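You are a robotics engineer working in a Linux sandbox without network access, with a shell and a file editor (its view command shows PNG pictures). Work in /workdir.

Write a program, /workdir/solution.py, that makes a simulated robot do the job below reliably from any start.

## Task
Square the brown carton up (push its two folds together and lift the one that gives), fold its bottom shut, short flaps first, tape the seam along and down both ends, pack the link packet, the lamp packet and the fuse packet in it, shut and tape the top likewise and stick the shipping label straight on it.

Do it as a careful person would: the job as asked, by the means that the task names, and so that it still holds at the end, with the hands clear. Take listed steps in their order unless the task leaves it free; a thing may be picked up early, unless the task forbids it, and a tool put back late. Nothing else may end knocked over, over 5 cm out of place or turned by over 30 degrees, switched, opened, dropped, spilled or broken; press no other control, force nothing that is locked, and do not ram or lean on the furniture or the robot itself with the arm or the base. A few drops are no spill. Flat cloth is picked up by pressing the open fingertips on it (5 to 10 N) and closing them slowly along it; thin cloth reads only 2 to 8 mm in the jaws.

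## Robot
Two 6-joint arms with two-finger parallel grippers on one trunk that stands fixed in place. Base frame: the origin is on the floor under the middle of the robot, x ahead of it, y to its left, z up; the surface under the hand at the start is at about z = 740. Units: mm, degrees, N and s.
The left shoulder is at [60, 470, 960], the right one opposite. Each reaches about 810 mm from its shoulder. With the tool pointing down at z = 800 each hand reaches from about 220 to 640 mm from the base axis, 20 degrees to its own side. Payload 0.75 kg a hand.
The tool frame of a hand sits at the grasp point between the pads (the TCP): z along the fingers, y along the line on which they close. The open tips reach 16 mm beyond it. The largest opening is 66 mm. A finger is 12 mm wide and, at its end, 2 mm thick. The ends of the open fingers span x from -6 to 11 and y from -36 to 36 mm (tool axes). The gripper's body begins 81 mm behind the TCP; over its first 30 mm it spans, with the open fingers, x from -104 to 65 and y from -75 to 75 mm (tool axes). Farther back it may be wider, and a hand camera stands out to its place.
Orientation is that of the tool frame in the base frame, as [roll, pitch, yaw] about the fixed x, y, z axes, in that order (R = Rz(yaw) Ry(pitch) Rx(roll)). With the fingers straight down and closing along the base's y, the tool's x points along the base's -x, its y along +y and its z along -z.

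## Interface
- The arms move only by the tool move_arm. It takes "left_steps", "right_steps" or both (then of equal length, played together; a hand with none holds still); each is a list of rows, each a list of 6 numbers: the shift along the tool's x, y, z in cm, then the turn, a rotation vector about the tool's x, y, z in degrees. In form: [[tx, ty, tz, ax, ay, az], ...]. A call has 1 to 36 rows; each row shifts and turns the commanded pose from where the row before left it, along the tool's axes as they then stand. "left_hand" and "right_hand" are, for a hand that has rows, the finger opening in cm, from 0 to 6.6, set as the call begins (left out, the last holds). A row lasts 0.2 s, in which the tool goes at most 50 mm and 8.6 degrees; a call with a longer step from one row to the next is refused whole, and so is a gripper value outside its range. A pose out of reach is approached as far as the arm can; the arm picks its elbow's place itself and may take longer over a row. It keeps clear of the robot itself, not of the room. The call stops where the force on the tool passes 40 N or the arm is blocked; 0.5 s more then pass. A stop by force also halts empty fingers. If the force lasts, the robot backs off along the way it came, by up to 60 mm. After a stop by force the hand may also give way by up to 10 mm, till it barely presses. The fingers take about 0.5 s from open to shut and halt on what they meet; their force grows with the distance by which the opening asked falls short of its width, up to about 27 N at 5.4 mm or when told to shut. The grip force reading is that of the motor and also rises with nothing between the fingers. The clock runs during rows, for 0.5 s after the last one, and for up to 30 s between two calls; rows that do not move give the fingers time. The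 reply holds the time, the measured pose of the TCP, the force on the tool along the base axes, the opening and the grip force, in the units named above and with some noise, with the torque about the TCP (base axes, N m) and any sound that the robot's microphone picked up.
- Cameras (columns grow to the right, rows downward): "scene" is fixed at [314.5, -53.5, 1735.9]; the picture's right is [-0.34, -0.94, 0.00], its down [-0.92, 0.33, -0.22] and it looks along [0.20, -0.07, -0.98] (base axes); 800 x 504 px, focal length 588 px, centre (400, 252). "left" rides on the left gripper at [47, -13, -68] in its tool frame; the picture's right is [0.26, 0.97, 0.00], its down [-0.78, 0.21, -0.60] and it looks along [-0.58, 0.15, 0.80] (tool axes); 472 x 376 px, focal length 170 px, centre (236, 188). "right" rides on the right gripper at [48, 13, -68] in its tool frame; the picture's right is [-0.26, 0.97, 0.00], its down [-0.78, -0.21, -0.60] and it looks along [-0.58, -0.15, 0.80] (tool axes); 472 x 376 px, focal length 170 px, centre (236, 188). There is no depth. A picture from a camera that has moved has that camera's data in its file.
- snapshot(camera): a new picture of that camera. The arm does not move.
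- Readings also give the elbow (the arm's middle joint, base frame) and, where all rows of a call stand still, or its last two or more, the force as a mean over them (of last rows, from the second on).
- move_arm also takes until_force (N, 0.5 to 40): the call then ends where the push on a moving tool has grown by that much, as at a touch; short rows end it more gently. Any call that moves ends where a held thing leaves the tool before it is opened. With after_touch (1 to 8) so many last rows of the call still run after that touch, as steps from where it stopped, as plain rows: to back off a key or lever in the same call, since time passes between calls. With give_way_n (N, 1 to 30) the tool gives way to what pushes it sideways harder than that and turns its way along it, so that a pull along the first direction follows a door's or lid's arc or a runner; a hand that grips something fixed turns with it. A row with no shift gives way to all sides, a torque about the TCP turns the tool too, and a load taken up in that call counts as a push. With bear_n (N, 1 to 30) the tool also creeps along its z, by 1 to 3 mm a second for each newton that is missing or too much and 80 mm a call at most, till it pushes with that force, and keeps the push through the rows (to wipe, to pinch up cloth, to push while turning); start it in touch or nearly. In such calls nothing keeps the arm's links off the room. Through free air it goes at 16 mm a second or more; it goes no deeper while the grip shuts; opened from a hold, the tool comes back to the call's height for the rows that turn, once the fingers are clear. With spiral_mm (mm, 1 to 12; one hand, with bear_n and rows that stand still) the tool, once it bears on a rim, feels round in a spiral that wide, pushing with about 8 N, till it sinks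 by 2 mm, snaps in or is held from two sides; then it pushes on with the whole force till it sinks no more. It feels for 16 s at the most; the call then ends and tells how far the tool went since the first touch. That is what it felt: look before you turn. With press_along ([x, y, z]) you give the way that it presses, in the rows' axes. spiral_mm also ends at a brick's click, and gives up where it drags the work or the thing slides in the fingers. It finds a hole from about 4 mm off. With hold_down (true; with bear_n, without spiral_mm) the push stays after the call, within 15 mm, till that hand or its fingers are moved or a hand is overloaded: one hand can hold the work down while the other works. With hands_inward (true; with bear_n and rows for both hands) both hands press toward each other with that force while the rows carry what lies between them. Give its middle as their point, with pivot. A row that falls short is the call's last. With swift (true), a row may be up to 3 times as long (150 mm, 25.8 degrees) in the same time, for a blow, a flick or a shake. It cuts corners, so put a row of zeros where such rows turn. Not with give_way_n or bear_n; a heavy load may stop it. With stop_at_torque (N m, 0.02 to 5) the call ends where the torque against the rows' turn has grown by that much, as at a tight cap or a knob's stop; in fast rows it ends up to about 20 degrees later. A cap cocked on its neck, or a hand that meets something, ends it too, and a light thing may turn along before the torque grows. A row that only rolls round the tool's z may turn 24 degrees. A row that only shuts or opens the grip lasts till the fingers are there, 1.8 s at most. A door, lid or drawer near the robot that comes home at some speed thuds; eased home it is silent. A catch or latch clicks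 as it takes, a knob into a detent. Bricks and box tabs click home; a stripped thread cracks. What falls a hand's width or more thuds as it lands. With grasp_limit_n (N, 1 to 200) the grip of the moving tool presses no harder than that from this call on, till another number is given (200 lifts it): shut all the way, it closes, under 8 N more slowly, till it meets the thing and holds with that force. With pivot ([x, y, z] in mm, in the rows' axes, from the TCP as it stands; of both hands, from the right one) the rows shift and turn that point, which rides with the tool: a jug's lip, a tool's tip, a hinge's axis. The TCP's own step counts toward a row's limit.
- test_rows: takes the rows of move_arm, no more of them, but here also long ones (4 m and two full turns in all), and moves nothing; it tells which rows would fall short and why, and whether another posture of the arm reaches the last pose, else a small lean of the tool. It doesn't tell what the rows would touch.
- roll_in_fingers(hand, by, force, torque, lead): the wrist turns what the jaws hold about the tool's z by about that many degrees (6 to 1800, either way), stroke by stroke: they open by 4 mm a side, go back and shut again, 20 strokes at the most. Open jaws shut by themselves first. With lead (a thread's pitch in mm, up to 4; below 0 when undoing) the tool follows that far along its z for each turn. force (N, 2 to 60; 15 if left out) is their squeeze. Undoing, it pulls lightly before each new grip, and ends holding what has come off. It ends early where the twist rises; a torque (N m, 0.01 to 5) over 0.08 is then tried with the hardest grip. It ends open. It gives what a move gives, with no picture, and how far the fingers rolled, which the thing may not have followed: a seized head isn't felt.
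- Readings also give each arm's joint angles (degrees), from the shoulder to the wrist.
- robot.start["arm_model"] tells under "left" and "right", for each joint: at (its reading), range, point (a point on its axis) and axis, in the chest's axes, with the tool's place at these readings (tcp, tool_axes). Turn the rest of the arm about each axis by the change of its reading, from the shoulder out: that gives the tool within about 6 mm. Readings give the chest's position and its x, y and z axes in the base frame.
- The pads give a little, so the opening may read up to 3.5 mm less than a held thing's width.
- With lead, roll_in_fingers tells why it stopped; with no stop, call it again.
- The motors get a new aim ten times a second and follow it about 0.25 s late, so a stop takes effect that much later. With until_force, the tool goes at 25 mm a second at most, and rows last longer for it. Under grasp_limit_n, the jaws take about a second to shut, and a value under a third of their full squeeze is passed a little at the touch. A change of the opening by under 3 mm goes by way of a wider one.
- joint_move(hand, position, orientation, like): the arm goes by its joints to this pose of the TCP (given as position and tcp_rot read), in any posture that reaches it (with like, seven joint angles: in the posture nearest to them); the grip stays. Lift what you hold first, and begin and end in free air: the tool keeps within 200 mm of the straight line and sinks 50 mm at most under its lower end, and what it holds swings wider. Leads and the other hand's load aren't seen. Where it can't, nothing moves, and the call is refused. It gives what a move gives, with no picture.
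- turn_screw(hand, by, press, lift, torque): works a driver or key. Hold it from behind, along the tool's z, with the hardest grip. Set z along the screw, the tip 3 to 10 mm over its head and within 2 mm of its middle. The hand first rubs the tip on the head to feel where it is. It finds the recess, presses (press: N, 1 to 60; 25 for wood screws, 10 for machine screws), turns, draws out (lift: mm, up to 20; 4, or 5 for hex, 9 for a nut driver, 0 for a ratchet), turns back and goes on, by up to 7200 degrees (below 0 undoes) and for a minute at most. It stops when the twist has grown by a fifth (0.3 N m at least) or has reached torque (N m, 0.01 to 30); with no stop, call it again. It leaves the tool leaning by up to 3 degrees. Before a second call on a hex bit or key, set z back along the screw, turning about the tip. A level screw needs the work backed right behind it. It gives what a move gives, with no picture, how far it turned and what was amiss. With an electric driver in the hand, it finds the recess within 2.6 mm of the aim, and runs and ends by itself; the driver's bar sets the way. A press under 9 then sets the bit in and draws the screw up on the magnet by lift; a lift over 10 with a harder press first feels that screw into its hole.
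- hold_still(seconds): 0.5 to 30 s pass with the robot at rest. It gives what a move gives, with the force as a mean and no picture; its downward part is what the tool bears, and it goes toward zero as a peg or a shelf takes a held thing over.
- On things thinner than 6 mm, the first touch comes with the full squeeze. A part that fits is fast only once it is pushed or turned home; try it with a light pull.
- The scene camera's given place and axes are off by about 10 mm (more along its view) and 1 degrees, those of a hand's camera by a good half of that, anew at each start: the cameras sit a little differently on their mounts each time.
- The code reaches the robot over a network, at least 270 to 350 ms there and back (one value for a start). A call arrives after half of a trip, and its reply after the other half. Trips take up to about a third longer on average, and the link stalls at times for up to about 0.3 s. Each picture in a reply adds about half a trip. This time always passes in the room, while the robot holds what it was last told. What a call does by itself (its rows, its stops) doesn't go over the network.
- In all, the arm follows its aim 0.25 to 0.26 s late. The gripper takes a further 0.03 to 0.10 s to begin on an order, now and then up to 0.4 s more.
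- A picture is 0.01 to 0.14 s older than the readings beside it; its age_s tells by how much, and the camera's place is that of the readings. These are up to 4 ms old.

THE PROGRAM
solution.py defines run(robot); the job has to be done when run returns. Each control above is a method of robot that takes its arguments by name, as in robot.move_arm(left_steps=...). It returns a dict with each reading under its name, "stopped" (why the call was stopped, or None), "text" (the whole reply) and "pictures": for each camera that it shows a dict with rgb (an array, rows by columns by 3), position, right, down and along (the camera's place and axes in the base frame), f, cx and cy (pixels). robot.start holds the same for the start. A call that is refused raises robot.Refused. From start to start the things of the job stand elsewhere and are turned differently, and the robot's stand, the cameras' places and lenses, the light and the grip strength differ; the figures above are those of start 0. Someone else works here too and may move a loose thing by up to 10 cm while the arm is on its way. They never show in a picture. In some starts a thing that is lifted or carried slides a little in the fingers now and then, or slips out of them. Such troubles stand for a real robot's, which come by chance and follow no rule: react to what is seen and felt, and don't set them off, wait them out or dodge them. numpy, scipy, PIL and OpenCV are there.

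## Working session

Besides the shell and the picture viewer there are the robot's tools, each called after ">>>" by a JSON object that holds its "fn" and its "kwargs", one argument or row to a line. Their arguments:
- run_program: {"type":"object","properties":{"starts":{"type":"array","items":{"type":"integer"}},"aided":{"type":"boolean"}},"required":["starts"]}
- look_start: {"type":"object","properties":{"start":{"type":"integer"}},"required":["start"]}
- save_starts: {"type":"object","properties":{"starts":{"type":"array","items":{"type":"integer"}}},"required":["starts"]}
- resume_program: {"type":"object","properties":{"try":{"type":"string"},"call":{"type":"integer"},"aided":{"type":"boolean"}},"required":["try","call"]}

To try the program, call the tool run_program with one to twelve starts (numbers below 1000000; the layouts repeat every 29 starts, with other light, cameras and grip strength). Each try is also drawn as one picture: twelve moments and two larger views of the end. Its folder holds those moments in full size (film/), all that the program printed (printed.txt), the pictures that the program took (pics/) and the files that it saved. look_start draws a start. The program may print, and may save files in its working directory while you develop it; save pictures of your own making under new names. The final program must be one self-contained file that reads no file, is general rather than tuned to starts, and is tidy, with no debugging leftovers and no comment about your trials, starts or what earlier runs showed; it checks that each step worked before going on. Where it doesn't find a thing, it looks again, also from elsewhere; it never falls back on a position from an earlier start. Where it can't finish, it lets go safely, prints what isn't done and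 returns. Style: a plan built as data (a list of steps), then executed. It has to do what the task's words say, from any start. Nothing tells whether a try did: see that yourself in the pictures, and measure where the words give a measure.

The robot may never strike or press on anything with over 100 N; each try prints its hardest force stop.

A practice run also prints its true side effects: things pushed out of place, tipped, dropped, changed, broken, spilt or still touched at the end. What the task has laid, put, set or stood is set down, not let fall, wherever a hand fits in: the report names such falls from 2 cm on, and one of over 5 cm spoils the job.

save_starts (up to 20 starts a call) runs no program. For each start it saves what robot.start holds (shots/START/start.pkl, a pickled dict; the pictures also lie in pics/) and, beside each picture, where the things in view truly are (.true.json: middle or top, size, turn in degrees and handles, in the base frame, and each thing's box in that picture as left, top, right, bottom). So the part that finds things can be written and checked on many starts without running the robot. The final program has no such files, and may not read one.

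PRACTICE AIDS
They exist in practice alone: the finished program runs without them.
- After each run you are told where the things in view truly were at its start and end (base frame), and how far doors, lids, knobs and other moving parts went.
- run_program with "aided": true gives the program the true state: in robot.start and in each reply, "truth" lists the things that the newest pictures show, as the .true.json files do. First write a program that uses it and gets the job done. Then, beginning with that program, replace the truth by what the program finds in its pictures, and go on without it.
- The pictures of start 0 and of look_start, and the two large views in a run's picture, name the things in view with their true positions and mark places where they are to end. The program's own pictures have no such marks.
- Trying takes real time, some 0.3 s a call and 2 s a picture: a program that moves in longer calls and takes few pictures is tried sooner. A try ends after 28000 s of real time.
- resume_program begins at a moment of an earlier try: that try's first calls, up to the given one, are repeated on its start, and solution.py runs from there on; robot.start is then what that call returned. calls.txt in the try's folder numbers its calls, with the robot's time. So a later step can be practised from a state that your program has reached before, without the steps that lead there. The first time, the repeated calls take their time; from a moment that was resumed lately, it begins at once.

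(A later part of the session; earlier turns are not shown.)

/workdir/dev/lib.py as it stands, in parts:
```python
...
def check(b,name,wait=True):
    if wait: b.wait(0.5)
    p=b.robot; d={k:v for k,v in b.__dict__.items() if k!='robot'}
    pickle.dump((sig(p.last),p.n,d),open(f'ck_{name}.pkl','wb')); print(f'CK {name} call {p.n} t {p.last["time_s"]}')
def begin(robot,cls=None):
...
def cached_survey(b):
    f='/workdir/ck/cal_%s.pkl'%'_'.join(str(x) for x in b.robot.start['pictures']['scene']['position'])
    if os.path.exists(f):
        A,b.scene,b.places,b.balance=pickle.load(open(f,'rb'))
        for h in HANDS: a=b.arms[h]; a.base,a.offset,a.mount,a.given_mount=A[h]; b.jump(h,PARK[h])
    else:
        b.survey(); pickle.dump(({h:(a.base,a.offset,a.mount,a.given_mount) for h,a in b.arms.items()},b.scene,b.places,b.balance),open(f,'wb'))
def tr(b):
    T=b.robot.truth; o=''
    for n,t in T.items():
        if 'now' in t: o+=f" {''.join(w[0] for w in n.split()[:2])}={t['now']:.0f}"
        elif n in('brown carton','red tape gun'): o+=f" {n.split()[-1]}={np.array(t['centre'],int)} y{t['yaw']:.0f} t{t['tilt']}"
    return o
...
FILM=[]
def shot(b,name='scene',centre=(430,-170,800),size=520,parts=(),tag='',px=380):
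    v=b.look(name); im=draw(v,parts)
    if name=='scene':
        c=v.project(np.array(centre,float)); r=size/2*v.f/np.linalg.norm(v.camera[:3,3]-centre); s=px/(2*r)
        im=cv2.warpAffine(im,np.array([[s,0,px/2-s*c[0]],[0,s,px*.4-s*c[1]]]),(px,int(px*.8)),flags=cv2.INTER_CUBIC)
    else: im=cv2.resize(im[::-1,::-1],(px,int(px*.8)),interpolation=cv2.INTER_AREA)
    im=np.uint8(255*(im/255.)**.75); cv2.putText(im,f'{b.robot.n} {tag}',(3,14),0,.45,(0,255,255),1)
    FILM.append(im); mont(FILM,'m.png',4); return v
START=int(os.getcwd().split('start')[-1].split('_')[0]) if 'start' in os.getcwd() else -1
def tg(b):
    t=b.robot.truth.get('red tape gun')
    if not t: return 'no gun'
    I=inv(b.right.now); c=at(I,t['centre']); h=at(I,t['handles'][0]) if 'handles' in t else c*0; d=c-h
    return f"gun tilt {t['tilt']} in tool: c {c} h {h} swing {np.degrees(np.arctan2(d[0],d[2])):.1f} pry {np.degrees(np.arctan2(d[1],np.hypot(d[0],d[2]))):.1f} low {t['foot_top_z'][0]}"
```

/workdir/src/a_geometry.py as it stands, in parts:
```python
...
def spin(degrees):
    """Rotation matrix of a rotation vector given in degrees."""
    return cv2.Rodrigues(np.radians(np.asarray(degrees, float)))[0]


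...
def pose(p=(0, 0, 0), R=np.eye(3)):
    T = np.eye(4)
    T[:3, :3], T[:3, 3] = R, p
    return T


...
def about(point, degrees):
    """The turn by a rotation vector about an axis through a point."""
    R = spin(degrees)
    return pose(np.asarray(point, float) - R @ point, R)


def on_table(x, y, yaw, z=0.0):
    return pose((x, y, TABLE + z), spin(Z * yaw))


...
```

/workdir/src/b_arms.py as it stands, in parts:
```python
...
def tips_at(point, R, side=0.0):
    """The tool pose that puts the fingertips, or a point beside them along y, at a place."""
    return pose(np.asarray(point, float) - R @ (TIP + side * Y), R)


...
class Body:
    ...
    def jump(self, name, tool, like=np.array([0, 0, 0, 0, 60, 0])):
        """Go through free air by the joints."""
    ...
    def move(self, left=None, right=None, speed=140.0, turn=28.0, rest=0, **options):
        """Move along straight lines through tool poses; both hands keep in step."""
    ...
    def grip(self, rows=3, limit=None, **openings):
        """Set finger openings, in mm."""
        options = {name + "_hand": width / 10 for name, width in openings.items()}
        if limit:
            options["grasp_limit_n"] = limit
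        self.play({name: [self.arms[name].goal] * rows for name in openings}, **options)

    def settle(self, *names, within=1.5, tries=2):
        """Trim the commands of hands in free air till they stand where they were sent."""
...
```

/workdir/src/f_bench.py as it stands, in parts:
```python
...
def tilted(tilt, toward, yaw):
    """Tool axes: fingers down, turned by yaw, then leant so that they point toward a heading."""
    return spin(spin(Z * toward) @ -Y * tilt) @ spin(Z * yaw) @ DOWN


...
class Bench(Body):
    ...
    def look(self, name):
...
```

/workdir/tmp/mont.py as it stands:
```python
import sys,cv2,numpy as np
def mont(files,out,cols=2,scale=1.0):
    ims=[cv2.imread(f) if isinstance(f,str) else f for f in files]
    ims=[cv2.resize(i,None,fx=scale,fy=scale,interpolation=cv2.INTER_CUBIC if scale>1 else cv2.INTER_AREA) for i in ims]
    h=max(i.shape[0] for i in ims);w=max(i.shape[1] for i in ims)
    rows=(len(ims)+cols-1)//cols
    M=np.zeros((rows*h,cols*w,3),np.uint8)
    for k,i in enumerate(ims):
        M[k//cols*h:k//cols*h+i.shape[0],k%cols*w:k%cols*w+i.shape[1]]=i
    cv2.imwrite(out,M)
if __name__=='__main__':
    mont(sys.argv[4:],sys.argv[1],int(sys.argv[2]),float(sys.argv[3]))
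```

```bash
cd /workdir; cat runs/007_start6/log.txt | sed 's/dq \[[^]]*\]//;s/tip \[[^]]*\]//'; for s in 35 8; do echo; cat runs/007_start$s/log.txt | sed 's/r: tip.* w //;s/in tool.*swing/swing/' | cut -c1-100; done
```

```text
r:  err [ 0.2 -0.4 -1.2]  F [ 1.1 -0.8 -0.8] w 21.7 gun tilt 0 in tool: c [-89.7  17.9  -3.5] h [ 3.6  0.4 -3.2] swing -90.1 pry 10.6 low 740.0
20 r:  err [-2.3 -1.3 -4.4]  F [ 0.1 -0.4 -8.3] w 21.8 gun tilt 19 in tool: c [-88.9  17.9  26.7] h [-0.5  1.4 -3. ] swing -71.4 pry 10.0 low 737.0
40 r:  err [-1.3 -1.1 -2.4]  F [-7.2  0.8 -3.5] w 21.8 gun tilt 40 in tool: c [-78.   17.5  58.8] h [-6.1  1.6 -0.6] swing -50.4 pry 9.7 low 734.0
60 r:  err [-1.3 -1.3 -2.1]  F [-7.5  0.3 -4.4] w 21.8 gun tilt 59 in tool: c [-58.5  17.7  81.2] h [-9.6  2.   1.7] swing -31.6 pry 9.6 low 733.0
30 r:  err [-0.8 -1.  -8.5]  F [ 5.3 -0.1 -5.1] w 21.8 gun tilt 73 in tool: c [-40.7  18.2  93.6] h [-11.9   1.4   5.1] swing -18.0 pry 10.3 low 735.0
90 r:  err [ 0.  -1.  -3.7]  F [-0.3  0.6 -4.2] w 21.7 gun tilt 75 in tool: c [-36.1  18.1  95.8] h [-12.3   1.3   5.1] swing -14.7 pry 10.2 low 797.0
CK h call 20 t 26.1
tilt 10 r:  err [ 1.2 -1.5 -7.1]  F [12.1 -1.4 -1.2] w 21.8 gun tilt 78 in tool: c [-19.7  18.4 101.9] h [-12.7   1.4   8.8] swing -4.3 pry 10.3 low 792.0
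tilt 20 r:  err [ 0.6 -1.7 -8.2]  F [10.5 -1.8 -1.4] w 21.7 gun tilt 77 in tool: c [ -4.   18.5 104.8] h [-13.6   2.1  11.8] swing 5.8 pry 9.9 low 792.0
tilt 30 r:  err [ 0.8 -1.3 -8.1]  F [ 9.7 -1.7 -2.1] w 21.8 gun tilt 76 in tool: c [ 10.1  18.5 105. ] h [-12.8   1.3  14.9] swing 14.3 pry 10.5 low 793.0
tilt 0 r:  err [-0.3 -1.3 -2.1]  F [-10.5   1.   -9.2] w 21.7 gun tilt 105 in tool: c [ 10.7  18.6 103.8] h [-13.7   1.4  12.8] swing 15.0 pry 10.3 low 792.0
CK i call 29 t 36.6
lean 0 r:  err [ 0.9 -0.6 -3.3]  F [ 3.8  1.4 -3.4] w 21.7 gun tilt 105 in tool: c [ 10.8  19.2 103.6] h [-13.1   1.7  13.6] swing 14.9 pry 10.6 low 796.0
lean 30 r:  err [ 1.9 -2.8 -5. ]  F [ 6.9  0.5 -1.7] w 21.7 gun tilt 103 in tool: c [ 10.3  17.9 105.1] h [-13.1   0.8  14.2] swing 14.4 pry 10.3 low 806.0
lean 60 r:  err [-0.1 -2.2 -5.6]  F [ 2.4 -0.8 -2.7] w 21.8 gun tilt 98 in tool: c [ 10.1  15.8 105. ] h [-12.1  -0.3  14.1] swing 13.7 pry 9.7 low 877.0
lean 0 r:  err [ 0.3 -2.1 -3.9]  F [-4.1 -2.7 -7.6] w 21.8 gun tilt 104 in tool: c [  9.6  17.8 104. ] h [-12.6   2.3  12.9] swing 13.7 pry 9.4 low 794.0
lean -20 r:  err [ 0.7  0.3 -3. ]  F [-5.2 -2.9 -6.1] w 21.7 gun tilt 102 in tool: c [  9.1  18.  103.1] h [-12.2   2.1  11.9] swing 13.2 pry 9.6 low 786.0
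lean 0 r:  err [ 2.8 -0.6 -4.2]  F [ 8.9  4.4 -1.3] w 21.7 gun tilt 103 in tool: c [  8.6  18.5 104.6] h [-12.2   1.8  12.7] swing 12.7 pry 10.1 low 794.0
CK j call 45 t 60.1

{'carton': array([ 419.1, -140.7,  -90.1]), 'link': array([427.7,  63.4, -68. ]), 'lamp': array([400
21.6 gun tilt 0 swing -90.1 pry 10.5 low 740.0
20 21.6 gun tilt 20 swing -69.9 pry 11.0 low 729.0
40 21.6 gun tilt 40 swing -50.3 pry 10.6 low 730.0
60 21.6 gun tilt 60 swing -30.0 pry 10.3 low 730.0
30 21.6 gun tilt 74 swing -16.6 pry 10.6 low 738.0
90 21.6 gun tilt 74 swing -16.4 pry 10.7 low 799.0
CK h call 49 t 73.8
tilt 10 21.6 gun tilt 74 swing -6.5 pry 10.0 low 796.0
tilt 20 21.6 gun tilt 75 swing 3.7 pry 9.9 low 795.0
tilt 30 21.6 gun tilt 73 swing 13.1 pry 9.8 low 797.0
tilt 0 21.6 gun tilt 103 swing 13.0 pry 9.8 low 792.0
CK i call 58 t 84.9
lean 0 21.6 gun tilt 103 swing 12.7 pry 9.4 low 795.0
lean 30 21.6 gun tilt 100 swing 12.7 pry 9.6 low 804.0
lean 60 21.6 gun tilt 94 swing 12.8 pry 8.9 low 878.0
lean 0 21.6 gun tilt 103 swing 12.6 pry 8.8 low 796.0
lean -20 21.6 gun tilt 103 swing 12.6 pry 9.2 low 787.0
lean 0 21.6 gun tilt 103 swing 12.7 pry 9.1 low 793.0
CK j call 74 t 109.3

21.8 gun tilt 0 swing -90.0 pry 10.5 low 740.0
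20 21.8 gun tilt 18 swing -72.5 pry 10.2 low 738.0
40 21.8 gun tilt 39 swing -51.2 pry 9.9 low 735.0
60 21.8 gun tilt 56 swing -34.2 pry 10.3 low 733.0
30 21.8 gun tilt 72 swing -17.7 pry 10.6 low 739.0
90 21.8 gun tilt 72 swing -17.9 pry 10.6 low 799.0
CK h call 20 t 27.5
tilt 10 21.8 gun tilt 74 swing -6.3 pry 10.4 low 787.0
tilt 20 21.8 gun tilt 74 swing 2.9 pry 10.2 low 785.0
tilt 30 21.8 gun tilt 73 swing 11.5 pry 10.8 low 787.0
tilt 0 21.8 gun tilt 102 swing 12.0 pry 10.9 low 789.0
CK i call 29 t 39.0
lean 0 21.8 gun tilt 102 swing 11.8 pry 10.4 low 796.0
lean 30 21.8 gun tilt 101 swing 12.0 pry 10.6 low 807.0
lean 60 21.8 gun tilt 96 swing 11.3 pry 9.8 low 881.0
lean 0 21.8 gun tilt 102 swing 11.5 pry 9.8 low 796.0
lean -20 21.8 gun tilt 101 swing 11.9 pry 9.5 low 786.0
lean 0 21.8 gun tilt 102 swing 11.8 pry 10.0 low 795.0
CK j call 45 t 64.3
```

View /workdir/runs/007_start6/m.png

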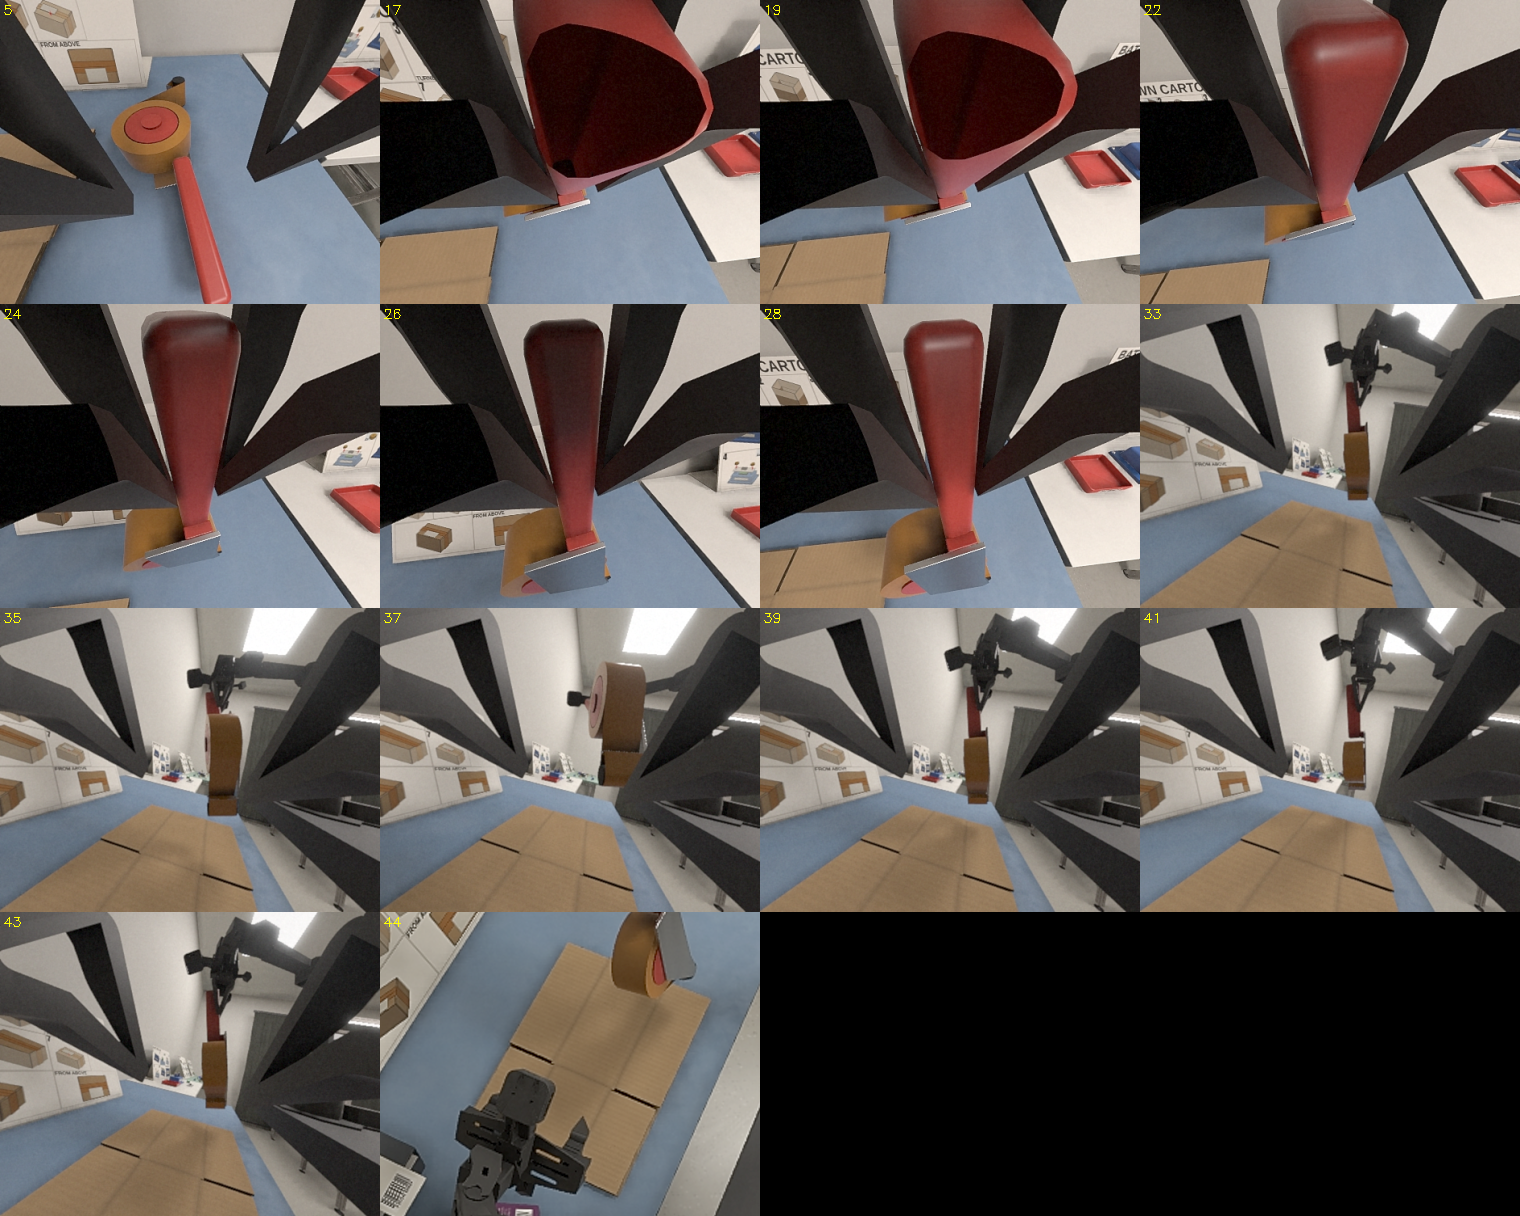

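```bash
cd /workdir; cat >> dev/lib.py <<'E'
def true_roller(b):
    """roller frame in the tool: z=u, y=v, x=-w"""
    t=b.robot.truth['red tape gun']; I=inv(b.right.now); c=at(I,t['centre']); d=c-at(I,t['handles'][0])
    R=spin(Y*np.degrees(np.arctan2(d[0],d[2]))); return pose(c+R@[0,-51,143],R)
def s2(b,h,P=None):
    a=b.arms[h]; P=TIP if P is None else P[:3,3]; return f"{h[0]} {at(a.now,P).round()} e{(at(a.now,P)-at(a.aimed,P)).round()} F{a.force.round()}".replace('.','')
E
cat > solution.py <<'E'
import sys; sys.path.insert(0,'/workdir/dev')
from lib import *
def run(robot):
    b=begin(robot); cached_survey(b)
    b.look('right'); t=b.robot.truth['red tape gun']; G=on_table(*t['centre'][:2],t['yaw'])
    u0,w0,rev={6:(-82,39,0),35:(-78,39,1),8:(-82,39,0)}[START]
    g=lambda u,w,tilt=0:G@pose([u,-17,w],spin(Y*-tilt)@spin(Z*180*rev)@DOWN)
    b.jump('right',g(u0,130)); b.look('right'); t=b.robot.truth['red tape gun']; G=on_table(*t['centre'][:2],t['yaw'])
    b.move(right=g(u0,w0)); b.settle('right'); b.grip(right=0,rows=5)
    def arc(a):
        p=at(about([153,0,0],Y*a),[u0,0,w0]); return g(p[0],p[2])
    P=pose(Z*70)@arc(60)
    b.move(right=[arc(a) for a in range(10,61,10)]+[P,P@pose(R=spin(Y*(15 if rev else -15)))],speed=90,rest=2); b.look('right'); print(tg(b))
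    cx,cy,_=b.places['carton']; top=TABLE+12.3
    Rl=true_roller(b)
    def rol(y,z,lean): return pose([cx,y,z],spin(X*lean)@spin(Z*180*rev)@DOWN)@inv(Rl)
    if rev: Rl[1,3]+=102
    y0=cy-90; print(Rl)
    b.move(right=rol(y0,top+60,25))
    L=lambda z:tips_at([cx,cy+75,z],tilted(35,-90,-90))
    b.jump('left',L(830)); b.move(left=L(TABLE+1)); b.look('right'); print(tg(b),s2(b,'left'))
    Rl=true_roller(b)
    if rev: Rl[1,3]+=102
    b.move(right=rol(y0,top+20,25)); b.settle('right'); check(b,'t0')
    c=(cx,cy-150,780)
    def rep(tag,sc=0): 
        shot(b,'left',tag=tag); print(tag,s2(b,'right',Rl),tg(b).split('h [')[-1][18:],b.right.opening)
        if sc: shot(b,centre=c,size=380)
    b.move(right=rol(y0,top+11.5-6,25),speed=20,rest=2); rep('press')
    for d in (20,60,120):
        b.move(right=rol(y0-d,top+11.5-6,25),speed=40,rest=1); rep(f'd{d}',d>100)
    check(b,'t1')
    if START==8:
        b.move(right=rol(y0-135,top+11.5+10,25),speed=40,rest=1); rep('lift')
    for lean in (0,-15,-30,-38):
        b.move(right=rol(y0-120-15*(START==8),top+11.5+(10 if START==8 else -4),lean),speed=60,rest=1); rep(f'lean{lean}')
    check(b,'t2')
    b.move(right=rol(y0-150,top+11.5+20,-38),speed=60,rest=1); rep('pull')
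    b.move(right=rol(y0-170,top+80,20),speed=80,rest=1); rep('away',1)
E
```

```text
(no output)
```

>>> {"fn": "run_program", "kwargs": {
  "starts": [6,8],
  "aided": true
}}

```text
start 6: the program ran to its end; ended at 61 s after 42 calls; force stops 0; side effects: ks carton left is still touched; ks gun is still touched; picture: runs/008_start6/film.png
truly, at the start (base frame, mm): brown carton middle [420.0, -140.0, 742.0], turned -90.0 degrees; link packet middle [428.0, 64.0, 757.0], turned -68.0 degrees; brown carton inside top [378.0, -140.0, 813.0], turned -90.0 degrees; lamp packet middle [398.0, 224.0, 759.0], turned -66.0 degrees; fuse packet middle [302.0, 61.0, 755.0], turned -161.0 degrees; shipping label middle [573.0, 90.0, 815.0], turned -90.0 degrees; brown carton left bottom flap middle [340.0, -110.0, 748.0], turned to 0.0 degrees (shut 90.0, open 0.0); brown carton front bottom flap middle [336.0, -140.0, 742.0], turned to 0.0 degrees (shut 90.0, open 0.0); brown carton left wall middle [420.0, -110.0, 748.0], turned to 2.0 degrees (shut 90.0, open 0.0); brown carton back bottom flap middle [336.0, -280.0, 751.0], turned to 0.0 degrees (shut 90.0, open 0.0); brown carton back wall middle [420.0, -280.0, 751.0], turned to 178.0 degrees (shut 90.0, open 0.0); brown carton left top flap middle [500.0, -110.0, 748.0], turned to 0.0 degrees (shut 90.0, open 0.0); brown carton front top flap middle [504.0, -140.0, 742.0], turned to 0.0 degrees (shut 90.0, open 0.0); brown carton back top flap middle [504.0, -280.0, 751.0], turned to 0.0 degrees (shut 90.0, open 0.0); label feeder middle [606.0, 90.0, 777.0], turned -90.0 degrees
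truly, at the end (base frame, mm): brown carton middle [424.0, -146.0, 742.0], turned -91.0 degrees; link packet middle [428.0, 64.0, 757.0], turned -68.0 degrees; brown carton inside top [382.0, -145.0, 813.0], turned -91.0 degrees; lamp packet middle [398.0, 224.0, 759.0], turned -66.0 degrees; fuse packet middle [302.0, 61.0, 755.0], turned -161.0 degrees; shipping label middle [573.0, 90.0, 815.0], turned -90.0 degrees; brown carton left wall middle [424.0, -115.0, 748.0], turned to 2.0 degrees (shut 90.0, open 0.0); brown carton left bottom flap middle [344.0, -115.0, 748.0], turned to 0.0 degrees (shut 90.0, open 0.0); brown carton left top flap middle [504.0, -116.0, 748.0], turned to 0.0 degrees (shut 90.0, open 0.0); brown carton front bottom flap middle [340.0, -145.0, 742.0], turned to 0.1 degrees (shut 90.0, open 0.0); red tape gun middle [419.0, -404.0, 986.0], turned 89.0 degrees; brown carton front top flap middle [507.0, -146.0, 742.0], turned to 0.0 degrees (shut 90.0, open 0.0); brown carton back wall middle [422.0, -285.0, 751.0], turned to 178.0 degrees (shut 90.0, open 0.0); brown carton back bottom flap middle [338.0, -285.0, 751.0], turned to 0.0 degrees (shut 90.0, open 0.0); brown carton back top flap middle [506.0, -286.0, 751.0], turned to 0.0 degrees (shut 90.0, open 0.0); label feeder middle [606.0, 90.0, 777.0], turned -90.0 degrees
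truly, parts that move: brown carton left bottom flap turns from 90 (shut) to 0 (open) degrees: 0 at the start, 0 to 0 on the way, 0 at the end; brown carton front bottom flap turns from 90 (shut) to 0 (open) degrees: 0 at the start, 0 to 0.1 on the way, 0.1 at the end; brown carton left wall turns from 90 (shut) to 0 (open) degrees: 2 at the start, 2 to 2 on the way, 2 at the end; brown carton back bottom flap turns from 90 (shut) to 0 (open) degrees: 0 at the start, 0 to 0 on the way, 0 at the end; brown carton back wall turns from 90 (shut) to 0 (open) degrees: 178 at the start, 178 to 178 on the way, 178 at the end; brown carton left top flap turns from 90 (shut) to 0 (open) degrees: 0 at the start, 0 to 0 on the way, 0 at the end; brown carton front top flap turns from 90 (shut) to 0 (open) degrees: 0 at the start, 0 to 0 on the way, 0 at the end; brown carton back top flap turns from 90 (shut) to 0 (open) degrees: 0 at the start, 0 to 0 on the way, 0 at the end

start 8: the program crashed; ended at 21 s after 11 calls; force stops 0; side effects: ks gun is still touched; picture: runs/008_start8/film.png
truly, at the start (base frame, mm): brown carton middle [470.0, -190.0, 742.0], turned -90.0 degrees; link packet middle [356.0, 18.0, 757.0], turned 134.0 degrees; brown carton inside top [428.0, -190.0, 813.0], turned -90.0 degrees; lamp packet middle [530.0, 101.0, 759.0], turned 161.0 degrees; fuse packet middle [353.0, 155.0, 755.0], turned -119.0 degrees; shipping label middle [623.0, 40.0, 815.0], turned -90.0 degrees; brown carton left bottom flap middle [390.0, -160.0, 748.0], turned to 0.0 degrees (shut 90.0, open 0.0); brown carton front bottom flap middle [386.0, -190.0, 742.0], turned to 0.0 degrees (shut 90.0, open 0.0); brown carton left wall middle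 [470.0, -160.0, 748.0], turned to 2.0 degrees (shut 90.0, open 0.0); brown carton back bottom flap middle [386.0, -330.0, 751.0], turned to 0.0 degrees (shut 90.0, open 0.0); brown carton back wall middle [470.0, -330.0, 751.0], turned to 178.0 degrees (shut 90.0, open 0.0); brown carton left top flap middle [550.0, -160.0, 748.0], turned to 0.0 degrees (shut 90.0, open 0.0); brown carton front top flap middle [554.0, -190.0, 742.0], turned to 0.0 degrees (shut 90.0, open 0.0); brown carton back top flap middle [554.0, -330.0, 751.0], turned to 0.0 degrees (shut 90.0, open 0.0); label feeder middle [656.0, 40.0, 777.0], turned -90.0 degrees
truly, at the end (base frame, mm): brown carton middle [470.0, -190.0, 742.0], turned -90.0 degrees; link packet middle [356.0, 18.0, 757.0], turned 134.0 degrees; brown carton inside top [428.0, -190.0, 813.0], turned -90.0 degrees; lamp packet middle [530.0, 101.0, 759.0], turned 161.0 degrees; fuse packet middle [353.0, 155.0, 755.0], turned -119.0 degrees; shipping label middle [623.0, 40.0, 815.0], turned -90.0 degrees; red tape gun middle [476.0, -294.0, 958.0], turned 91.0 degrees; brown carton back wall middle [470.0, -330.0, 751.0], turned to 178.0 degrees (shut 90.0, open 0.0); brown carton back top flap middle [554.0, -330.0, 751.0], turned to 0.0 degrees (shut 90.0, open 0.0); brown carton back bottom flap middle [386.0, -330.0, 751.0], turned to 0.0 degrees (shut 90.0, open 0.0); brown carton front top flap middle [554.0, -190.0, 742.0], turned to 0.0 degrees (shut 90.0, open 0.0); brown carton left wall middle [470.0, -160.0, 748.0], turned to 2.0 degrees (shut 90.0, open 0.0); brown carton front bottom flap middle [386.0, -190.0, 742.0], turned to 0.0 degrees (shut 90.0, open 0.0); brown carton left top flap middle [550.0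, -160.0, 748.0], turned to 0.0 degrees (shut 90.0, open 0.0); brown carton left bottom flap middle [390.0, -160.0, 748.0], turned to 0.0 degrees (shut 90.0, open 0.0); carton leaflet middle [834.0, -290.0, 873.0], turned -90.0 degrees
truly, parts that move: brown carton left bottom flap turns from 90 (shut) to 0 (open) degrees: 0 at the start, 0 to 0 on the way, 0 at the end; brown carton front bottom flap turns from 90 (shut) to 0 (open) degrees: 0 at the start, 0 to 0 on the way, 0 at the end; brown carton left wall turns from 90 (shut) to 0 (open) degrees: 2 at the start, 2 to 2 on the way, 2 at the end; brown carton back bottom flap turns from 90 (shut) to 0 (open) degrees: 0 at the start, 0 to 0 on the way, 0 at the end; brown carton back wall turns from 90 (shut) to 0 (open) degrees: 178 at the start, 178 to 178 on the way, 178 at the end; brown carton left top flap turns from 90 (shut) to 0 (open) degrees: 0 at the start, 0 to 0 on the way, 0 at the end; brown carton front top flap turns from 90 (shut) to 0 (open) degrees: 0 at the start, 0 to 0 on the way, 0 at the end; brown carton back top flap turns from 90 (shut) to 0 (open) degrees: 0 at the start, 0 to 0 on the way, 0 at the end
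Traceback (most recent call last):
  File "solution.py", line 21, in run
    b.jump('left',L(830)); b.move(left=L(TABLE+1)); b.look('right'); print(tg(b),s2(b,'left'))
    ~~~~~~^^^^^^^^^^^^^^^
  File "/workdir/src/b_arms.py", line 162, in jump
    q = arm.solve(tool, like)
  File "/workdir/src/b_arms.py", line 123, in solve
    raise Trouble(f"the {self.name} hand cannot reach {tool[:3, 3].round()}")
lib.Trouble: the left hand cannot reach [ 472. -109.  846.]
```

```bash
cd /workdir; cat runs/008_start6/log.txt
```

```text
gun tilt 66 in tool: c [-16.3  18.4  96. ] h [0.6 1.8 3.3] swing -10.4 pry 10.0 low 783.0
[[  1.    0.   -0.2 -42.1]
 [  0.    1.    0.  -32.6]
 [  0.2   0.    1.  236.7]
 [  0.    0.    0.    1. ]]
gun tilt 91 in tool: c [-15.2  18.8  95.6] h [1.4 2.  2.8] swing -10.1 pry 10.1 low 792.0 l [418 -71 751] e[ 0 -4 10] F[-7  8  9]
CK t0 call 18 t 29.1
press r [ 421 -231  763] e[3 2 5] F[-2 -0 -2]  -10.3 pry 10.1 low 748.0 21.7
d20 r [ 421 -248  763] e[4 4 5] F[ 8  2 -0]  -10.4 pry 10.6 low 748.0 21.7
d60 r [ 421 -288  763] e[3 4 5] F[ 7  0 -1]  -11.0 pry 10.4 low 748.0 21.7
d120 r [ 420 -349  763] e[2 4 5] F[-7  1 -2]  -11.0 pry 10.0 low 748.0 21.7
CK t1 call 28 t 41.0
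lean0 r [ 417 -349  761] e[-0  3  2] F[-7 -4 -6]  -10.6 pry 10.4 low 752.0 21.7
lean-15 r [ 416 -349  761] e[-1  3  2] F[-8 -5 -6]  -10.1 pry 10.0 low 724.0 21.7
lean-30 r [ 416 -349  761] e[-1  3  1] F[-9 -8 -6]  -10.0 pry 10.0 low 698.0 21.7
lean-38 r [ 417 -348  761] e[-1  4  1] F[-10 -10  -5]  -10.8 pry 9.8 low 687.0 21.7
CK t2 call 37 t 53.1
pull r [ 416 -378  779] e[-1  4 -5] F[12 12 -4]  -10.6 pry 10.4 low 703.0 21.7
away r [ 418 -402  834] e[ 0 -0  1] F[-4  0 -6]  -10.5 pry 10.2 low 820.0 21.7
```

View /workdir/runs/008_start6/m.png

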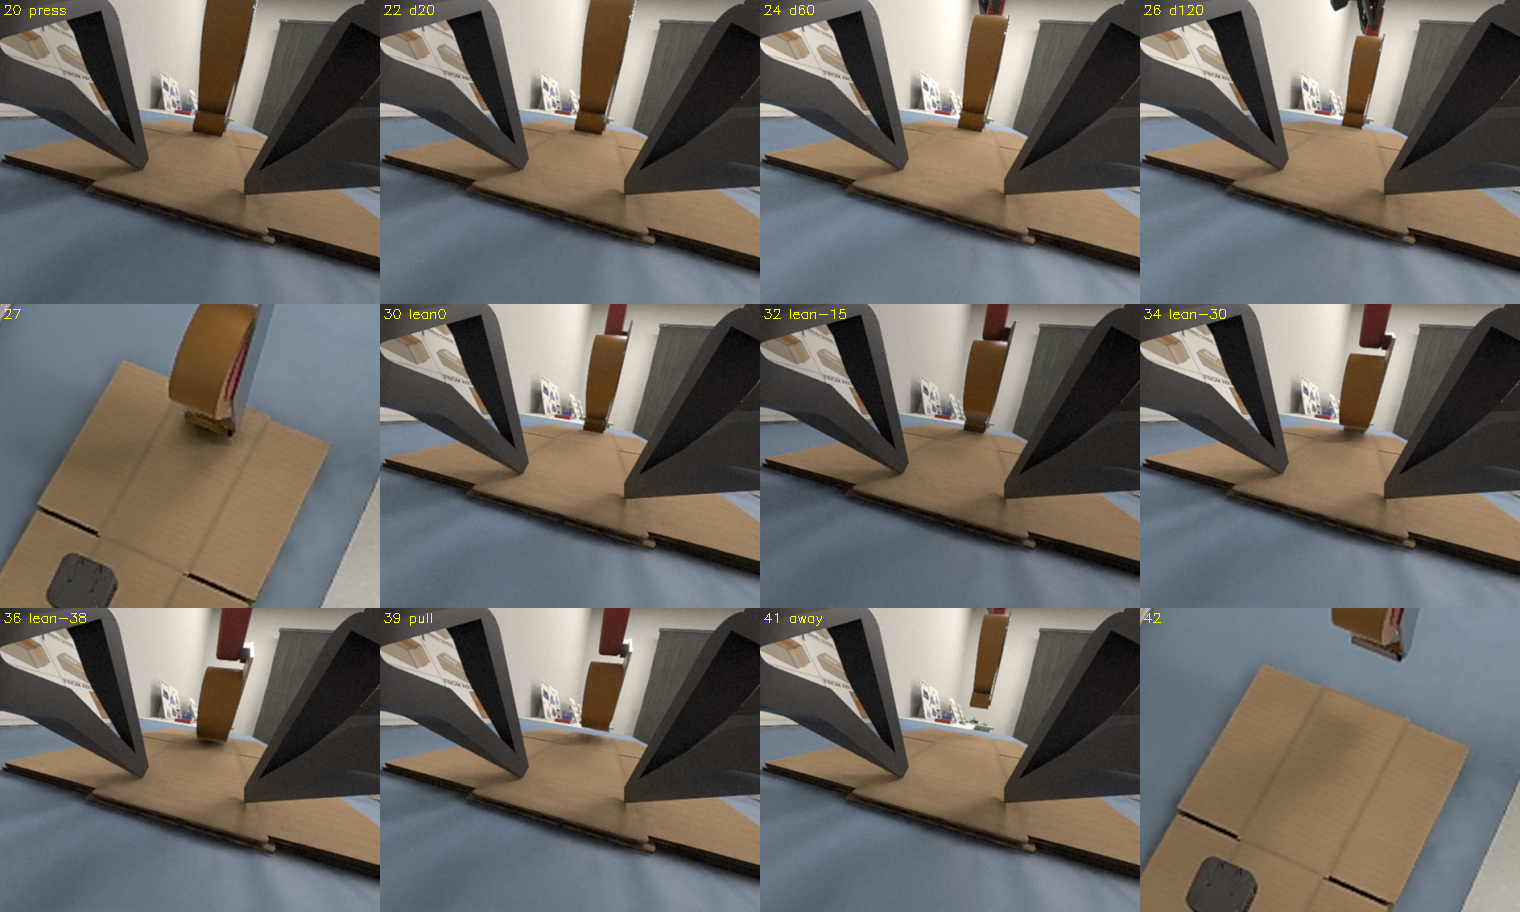

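```bash
cd /workdir; cat > solution.py <<'E'
import sys; sys.path.insert(0,'/workdir/dev')
from lib import *
def run(robot):
    b=begin(robot); b.look('right')
    cx,cy,_=b.places['carton']; top=TABLE+12.3; y0=cy-90
    Rl=true_roller(b)
    def rol(y,z,lean): return pose([cx,y,z],spin(X*lean)@DOWN)@inv(Rl)
    c=(cx,cy-150,780)
    def rep(tag,sc=0): 
        b.look('right'); print(tag,s2(b,'right',Rl),tg(b).split('h [')[-1],b.right.opening)
        shot(b,centre=c,size=330,tag=tag)
    for p in (10,18):
        b.move(right=rol(y0,top+11.5-p,25),speed=20,rest=3); rep(f'press{p}')
        b.move(right=rol(y0-60,top+11.5-p,25),speed=30,rest=1); rep('d60')
        y0-=60
    check(b,'t1')
    b.move(right=rol(y0+60,top+11.5-p,25),speed=30,rest=1); rep('back')
    b.move(right=rol(y0+60,top+11.5+30,25),speed=30,rest=1); rep('up'); shot(b,'left')
    b.move(right=rol(y0-10,top+11.5+30,25),speed=30,rest=1); rep('up')
E
```

```text
(no output)
```

>>> {"fn": "resume_program", "kwargs": {
  "try": "008_start6",
  "call": 18,
  "aided": true
}}

```text
start 6: the program ran to its end; ended at 58 s after 24 calls; force stops 0; side effects: ks carton left is still touched; ks gun is still touched; picture: runs/009_start6/film.png
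truly, at the start (base frame, mm): brown carton middle [420.0, -140.0, 742.0], turned -90.0 degrees; link packet middle [428.0, 64.0, 757.0], turned -68.0 degrees; brown carton inside top [378.0, -140.0, 813.0], turned -90.0 degrees; lamp packet middle [398.0, 224.0, 759.0], turned -66.0 degrees; fuse packet middle [302.0, 61.0, 755.0], turned -161.0 degrees; shipping label middle [573.0, 90.0, 815.0], turned -90.0 degrees; brown carton left bottom flap middle [340.0, -110.0, 748.0], turned to 0.0 degrees (shut 90.0, open 0.0); brown carton front bottom flap middle [336.0, -140.0, 742.0], turned to 0.0 degrees (shut 90.0, open 0.0); brown carton left wall middle [420.0, -110.0, 748.0], turned to 2.0 degrees (shut 90.0, open 0.0); brown carton back bottom flap middle [336.0, -280.0, 751.0], turned to 0.0 degrees (shut 90.0, open 0.0); brown carton back wall middle [420.0, -280.0, 751.0], turned to 178.0 degrees (shut 90.0, open 0.0); brown carton left top flap middle [500.0, -110.0, 748.0], turned to 0.0 degrees (shut 90.0, open 0.0); brown carton front top flap middle [504.0, -140.0, 742.0], turned to 0.0 degrees (shut 90.0, open 0.0); brown carton back top flap middle [504.0, -280.0, 751.0], turned to 0.0 degrees (shut 90.0, open 0.0); label feeder middle [606.0, 90.0, 777.0], turned -90.0 degrees
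truly, at the end (base frame, mm): brown carton middle [424.0, -145.0, 742.0], turned -91.0 degrees; link packet middle [428.0, 64.0, 757.0], turned -68.0 degrees; brown carton inside top [381.0, -145.0, 813.0], turned -91.0 degrees; lamp packet middle [398.0, 224.0, 759.0], turned -66.0 degrees; fuse packet middle [302.0, 61.0, 755.0], turned -161.0 degrees; shipping label middle [573.0, 90.0, 815.0], turned -90.0 degrees; brown carton left wall middle [424.0, -115.0, 748.0], turned to 2.0 degrees (shut 90.0, open 0.0); brown carton left bottom flap middle [344.0, -114.0, 748.0], turned to 0.0 degrees (shut 90.0, open 0.0); brown carton left top flap middle [504.0, -116.0, 748.0], turned to 0.0 degrees (shut 90.0, open 0.0); brown carton front bottom flap middle [340.0, -144.0, 742.0], turned to 0.1 degrees (shut 90.0, open 0.0); red tape gun middle [419.0, -377.0, 946.0], turned 91.0 degrees; brown carton front top flap middle [507.0, -146.0, 742.0], turned to 0.1 degrees (shut 90.0, open 0.0); brown carton back wall middle [422.0, -285.0, 751.0], turned to 178.0 degrees (shut 90.0, open 0.0); brown carton back bottom flap middle [338.0, -284.0, 751.0], turned to 0.0 degrees (shut 90.0, open 0.0); brown carton back top flap middle [506.0, -286.0, 751.0], turned to 0.0 degrees (shut 90.0, open 0.0); label feeder middle [606.0, 90.0, 777.0], turned -90.0 degrees
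truly, parts that move: brown carton left bottom flap turns from 90 (shut) to 0 (open) degrees: 0 at the start, 0 to 0 on the way, 0 at the end; brown carton front bottom flap turns from 90 (shut) to 0 (open) degrees: 0 at the start, 0 to 0.1 on the way, 0.1 at the end; brown carton left wall turns from 90 (shut) to 0 (open) degrees: 2 at the start, 2 to 2 on the way, 2 at the end; brown carton back bottom flap turns from 90 (shut) to 0 (open) degrees: 0 at the start, 0 to 0 on the way, 0 at the end; brown carton back wall turns from 90 (shut) to 0 (open) degrees: 178 at the start, 178 to 178 on the way, 178 at the end; brown carton left top flap turns from 90 (shut) to 0 (open) degrees: 0 at the start, 0 to 0 on the way, 0 at the end; brown carton front top flap turns from 90 (shut) to 0 (open) degrees: 0 at the start, 0 to 0.1 on the way, 0.1 at the end; brown carton back top flap turns from 90 (shut) to 0 (open) degrees: 0 at the start, 0 to 0 on the way, 0 at the end
```

```bash
cd /workdir; cat runs/009_start6/log.txt
```

```text
resumed /008_start6/ck_t0.pkl 0.0
press10 r [ 424 -228  763] e[6 4 9] F[-2  0  2] 2.2 1.8 3. ] swing -10.8 pry 10.2 low 748.0 21.7
d60 r [ 424 -284  762] e[7 8 9] F[8 0 2] 2.1 2.3 3.1] swing -10.6 pry 10.4 low 748.0 21.7
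press18 r [ 429 -287  759] e[11  5 13] F[-1 -1  7] 1.6 1.7 3.1] swing -9.2 pry 12.8 low 748.0 22.0
d60 r [ 423 -343  755] e[5 9 9] F[-5  1  2] 1.3 1.1 2.5] swing -9.7 pry 15.3 low 748.0 22.5
CK t1 call 32 t 45.1
back r [ 426 -289  755] e[ 8  3 10] F[ 4 -1  3] 1.9 1.1 2.9] swing -10.2 pry 15.3 low 748.0 22.5
up r [ 418 -293  793] e[ 1 -1 -0] F[ 0 -1 -8] 1.6 1.9 3.3] swing -10.5 pry 10.0 low 779.0 21.7
up r [ 420 -362  795] e[ 2 -0  2] F[-5  1 -6] 1.1 2.2 3.3] swing -10.3 pry 9.6 low 781.0 21.7
```

View /workdir/runs/009_start6/m.png

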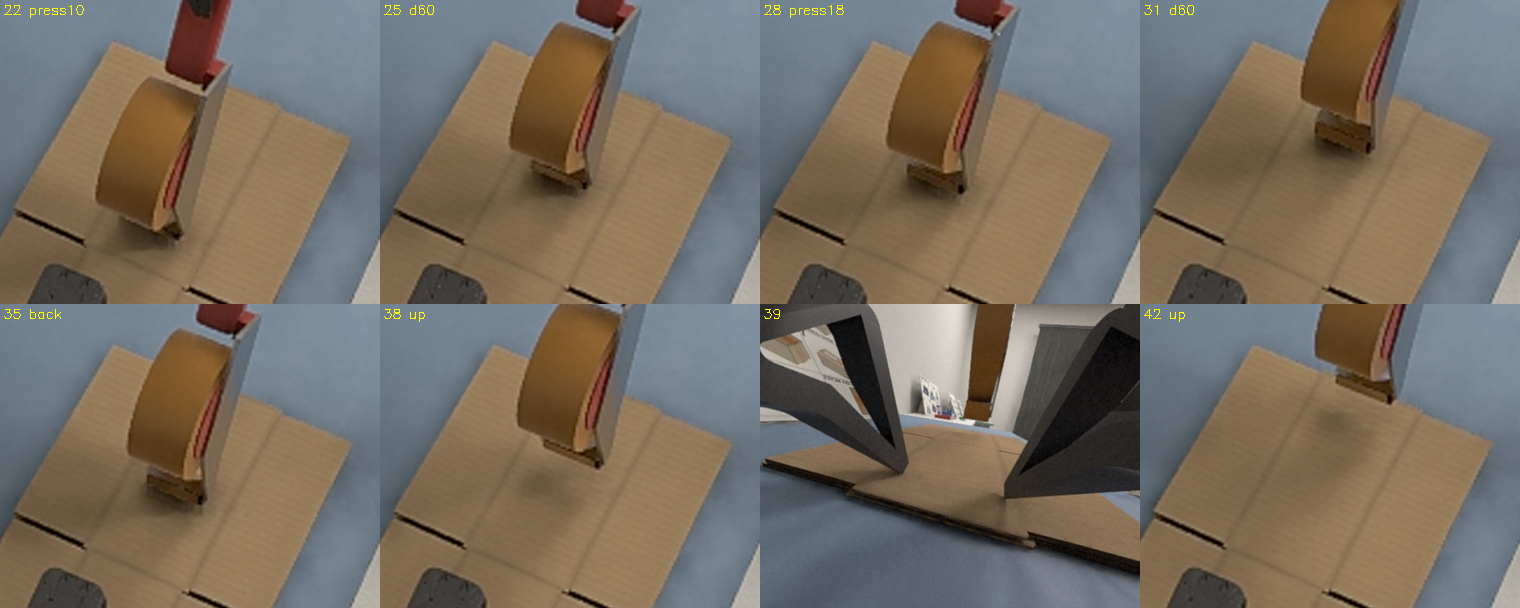

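```bash
cd /workdir; cat > solution.py <<'E'
import sys; sys.path.insert(0,'/workdir/dev')
from lib import *
def run(robot):
    b=begin(robot); b.look('right')
    cx,cy,_=b.places['carton']; top=TABLE+9.7; y0=cy+26
    Rl=true_roller(b); V=[]
    def rol(x,z,lean,yaw=90): return pose([x,y0,z],spin(Z*yaw)@spin(X*lean)@DOWN)@inv(Rl)
    b.move(left=[pose(Z*80)@b.left.aimed,tips_at([cx-20,y0+75,830],tilted(55,-90,-90))])
    for yaw in (0,45,90):
        b.move(right=rol(cx-20,830,0,yaw),rest=1); V.append((shot(b,'left',px=472),b.right.now@Rl))
    b.move(left=tips_at([cx-20,y0+55,825],tilted(55,-105,-105)),rest=1); V.append((shot(b,'left',px=472),b.right.now@Rl))
    pickle.dump(V,open('views.pkl','wb')); FILM.clear(); os.rename('m.png','m0.png')
    b.move(left=tips_at([cx-20,y0+80,790],tilted(40,-90,-90)))
    c=(cx,cy,780)
    def rep(tag,sc=0): 
        shot(b,'left',tag=tag); print(tag,s2(b,'right',Rl),tg(b).split('h [')[-1],b.right.opening)
    b.move(right=rol(cx-20,top+25,0)); check(b,'t3')
    p=10
    b.move(right=rol(cx-20,top+11.5-p,0),speed=20,rest=6); rep(f'press{p}')
    b.move(right=rol(cx+10,top+11.5-p,0),speed=20,rest=6); rep('30')
    b.move(right=rol(cx+50,top+11.5-p,0),speed=20,rest=1); rep('70')
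    b.move(right=rol(cx+50,top+11.5+20,0),speed=30,rest=1); rep('up')
E
```

```text
(no output)
```

>>> {"fn": "resume_program", "kwargs": {
  "try": "008_start6",
  "call": 18,
  "aided": true
}}

```text
start 6: the program crashed; ended at 32 s after 2 calls; force stops 0; side effects: ks gun is still touched; picture: runs/010_start6/film.png
truly, at the start (base frame, mm): brown carton middle [420.0, -140.0, 742.0], turned -90.0 degrees; link packet middle [428.0, 64.0, 757.0], turned -68.0 degrees; brown carton inside top [378.0, -140.0, 813.0], turned -90.0 degrees; lamp packet middle [398.0, 224.0, 759.0], turned -66.0 degrees; fuse packet middle [302.0, 61.0, 755.0], turned -161.0 degrees; shipping label middle [573.0, 90.0, 815.0], turned -90.0 degrees; brown carton left bottom flap middle [340.0, -110.0, 748.0], turned to 0.0 degrees (shut 90.0, open 0.0); brown carton front bottom flap middle [336.0, -140.0, 742.0], turned to 0.0 degrees (shut 90.0, open 0.0); brown carton left wall middle [420.0, -110.0, 748.0], turned to 2.0 degrees (shut 90.0, open 0.0); brown carton back bottom flap middle [336.0, -280.0, 751.0], turned to 0.0 degrees (shut 90.0, open 0.0); brown carton back wall middle [420.0, -280.0, 751.0], turned to 178.0 degrees (shut 90.0, open 0.0); brown carton left top flap middle [500.0, -110.0, 748.0], turned to 0.0 degrees (shut 90.0, open 0.0); brown carton front top flap middle [504.0, -140.0, 742.0], turned to 0.0 degrees (shut 90.0, open 0.0); brown carton back top flap middle [504.0, -280.0, 751.0], turned to 0.0 degrees (shut 90.0, open 0.0); label feeder middle [606.0, 90.0, 777.0], turned -90.0 degrees
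truly, at the end (base frame, mm): brown carton middle [423.0, -144.0, 742.0], turned -90.0 degrees; link packet middle [428.0, 64.0, 757.0], turned -68.0 degrees; brown carton inside top [381.0, -144.0, 813.0], turned -90.0 degrees; lamp packet middle [398.0, 224.0, 759.0], turned -66.0 degrees; fuse packet middle [302.0, 61.0, 755.0], turned -161.0 degrees; shipping label middle [573.0, 90.0, 815.0], turned -90.0 degrees; red tape gun middle [420.0, -248.0, 924.0], turned 88.0 degrees; brown carton left wall middle [423.0, -114.0, 748.0], turned to 2.0 degrees (shut 90.0, open 0.0); brown carton left bottom flap middle [343.0, -114.0, 748.0], turned to 0.0 degrees (shut 90.0, open 0.0); brown carton front bottom flap middle [339.0, -144.0, 742.0], turned to 0.0 degrees (shut 90.0, open 0.0); brown carton left top flap middle [503.0, -114.0, 748.0], turned to 0.0 degrees (shut 90.0, open 0.0); brown carton front top flap middle [507.0, -145.0, 742.0], turned to 0.0 degrees (shut 90.0, open 0.0); label feeder middle [606.0, 90.0, 777.0], turned -90.0 degrees; brown carton back wall middle [422.0, -284.0, 751.0], turned to 178.0 degrees (shut 90.0, open 0.0); brown carton back top flap middle [506.0, -285.0, 751.0], turned to 0.0 degrees (shut 90.0, open 0.0); brown carton back bottom flap middle [338.0, -284.0, 751.0], turned to 0.0 degrees (shut 90.0, open 0.0)
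truly, parts that move: brown carton left bottom flap turns from 90 (shut) to 0 (open) degrees: 0 at the start, 0 to 0 on the way, 0 at the end; brown carton front bottom flap turns from 90 (shut) to 0 (open) degrees: 0 at the start, 0 to 0 on the way, 0 at the end; brown carton left wall turns from 90 (shut) to 0 (open) degrees: 2 at the start, 2 to 2 on the way, 2 at the end; brown carton back bottom flap turns from 90 (shut) to 0 (open) degrees: 0 at the start, 0 to 0 on the way, 0 at the end; brown carton back wall turns from 90 (shut) to 0 (open) degrees: 178 at the start, 178 to 178 on the way, 178 at the end; brown carton left top flap turns from 90 (shut) to 0 (open) degrees: 0 at the start, 0 to 0 on the way, 0 at the end; brown carton front top flap turns from 90 (shut) to 0 (open) degrees: 0 at the start, 0 to 0 on the way, 0 at the end; brown carton back top flap turns from 90 (shut) to 0 (open) degrees: 0 at the start, 0 to 0 on the way, 0 at the end
Traceback (most recent call last):
  File "solution.py", line 10, in run
    b.move(right=rol(cx-20,830,0,yaw),rest=1); V.append((shot(b,'left',px=472),b.right.now@Rl))
    ~~~~~~^^^^^^^^^^^^^^^^^^^^^^^^^^^^^^^^^^^
  File "/workdir/src/b_arms.py", line 184, in move
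    q = self.arms[name].solve(blend(way[i - 1], way[i], k / rows), track[name][-1])
  File "/workdir/src/b_arms.py", line 123, in solve
    raise Trouble(f"the {self.name} hand cannot reach {tool[:3, 3].round()}")
lib.Trouble: the right hand cannot reach [ 400.  -83. 1069.]
```

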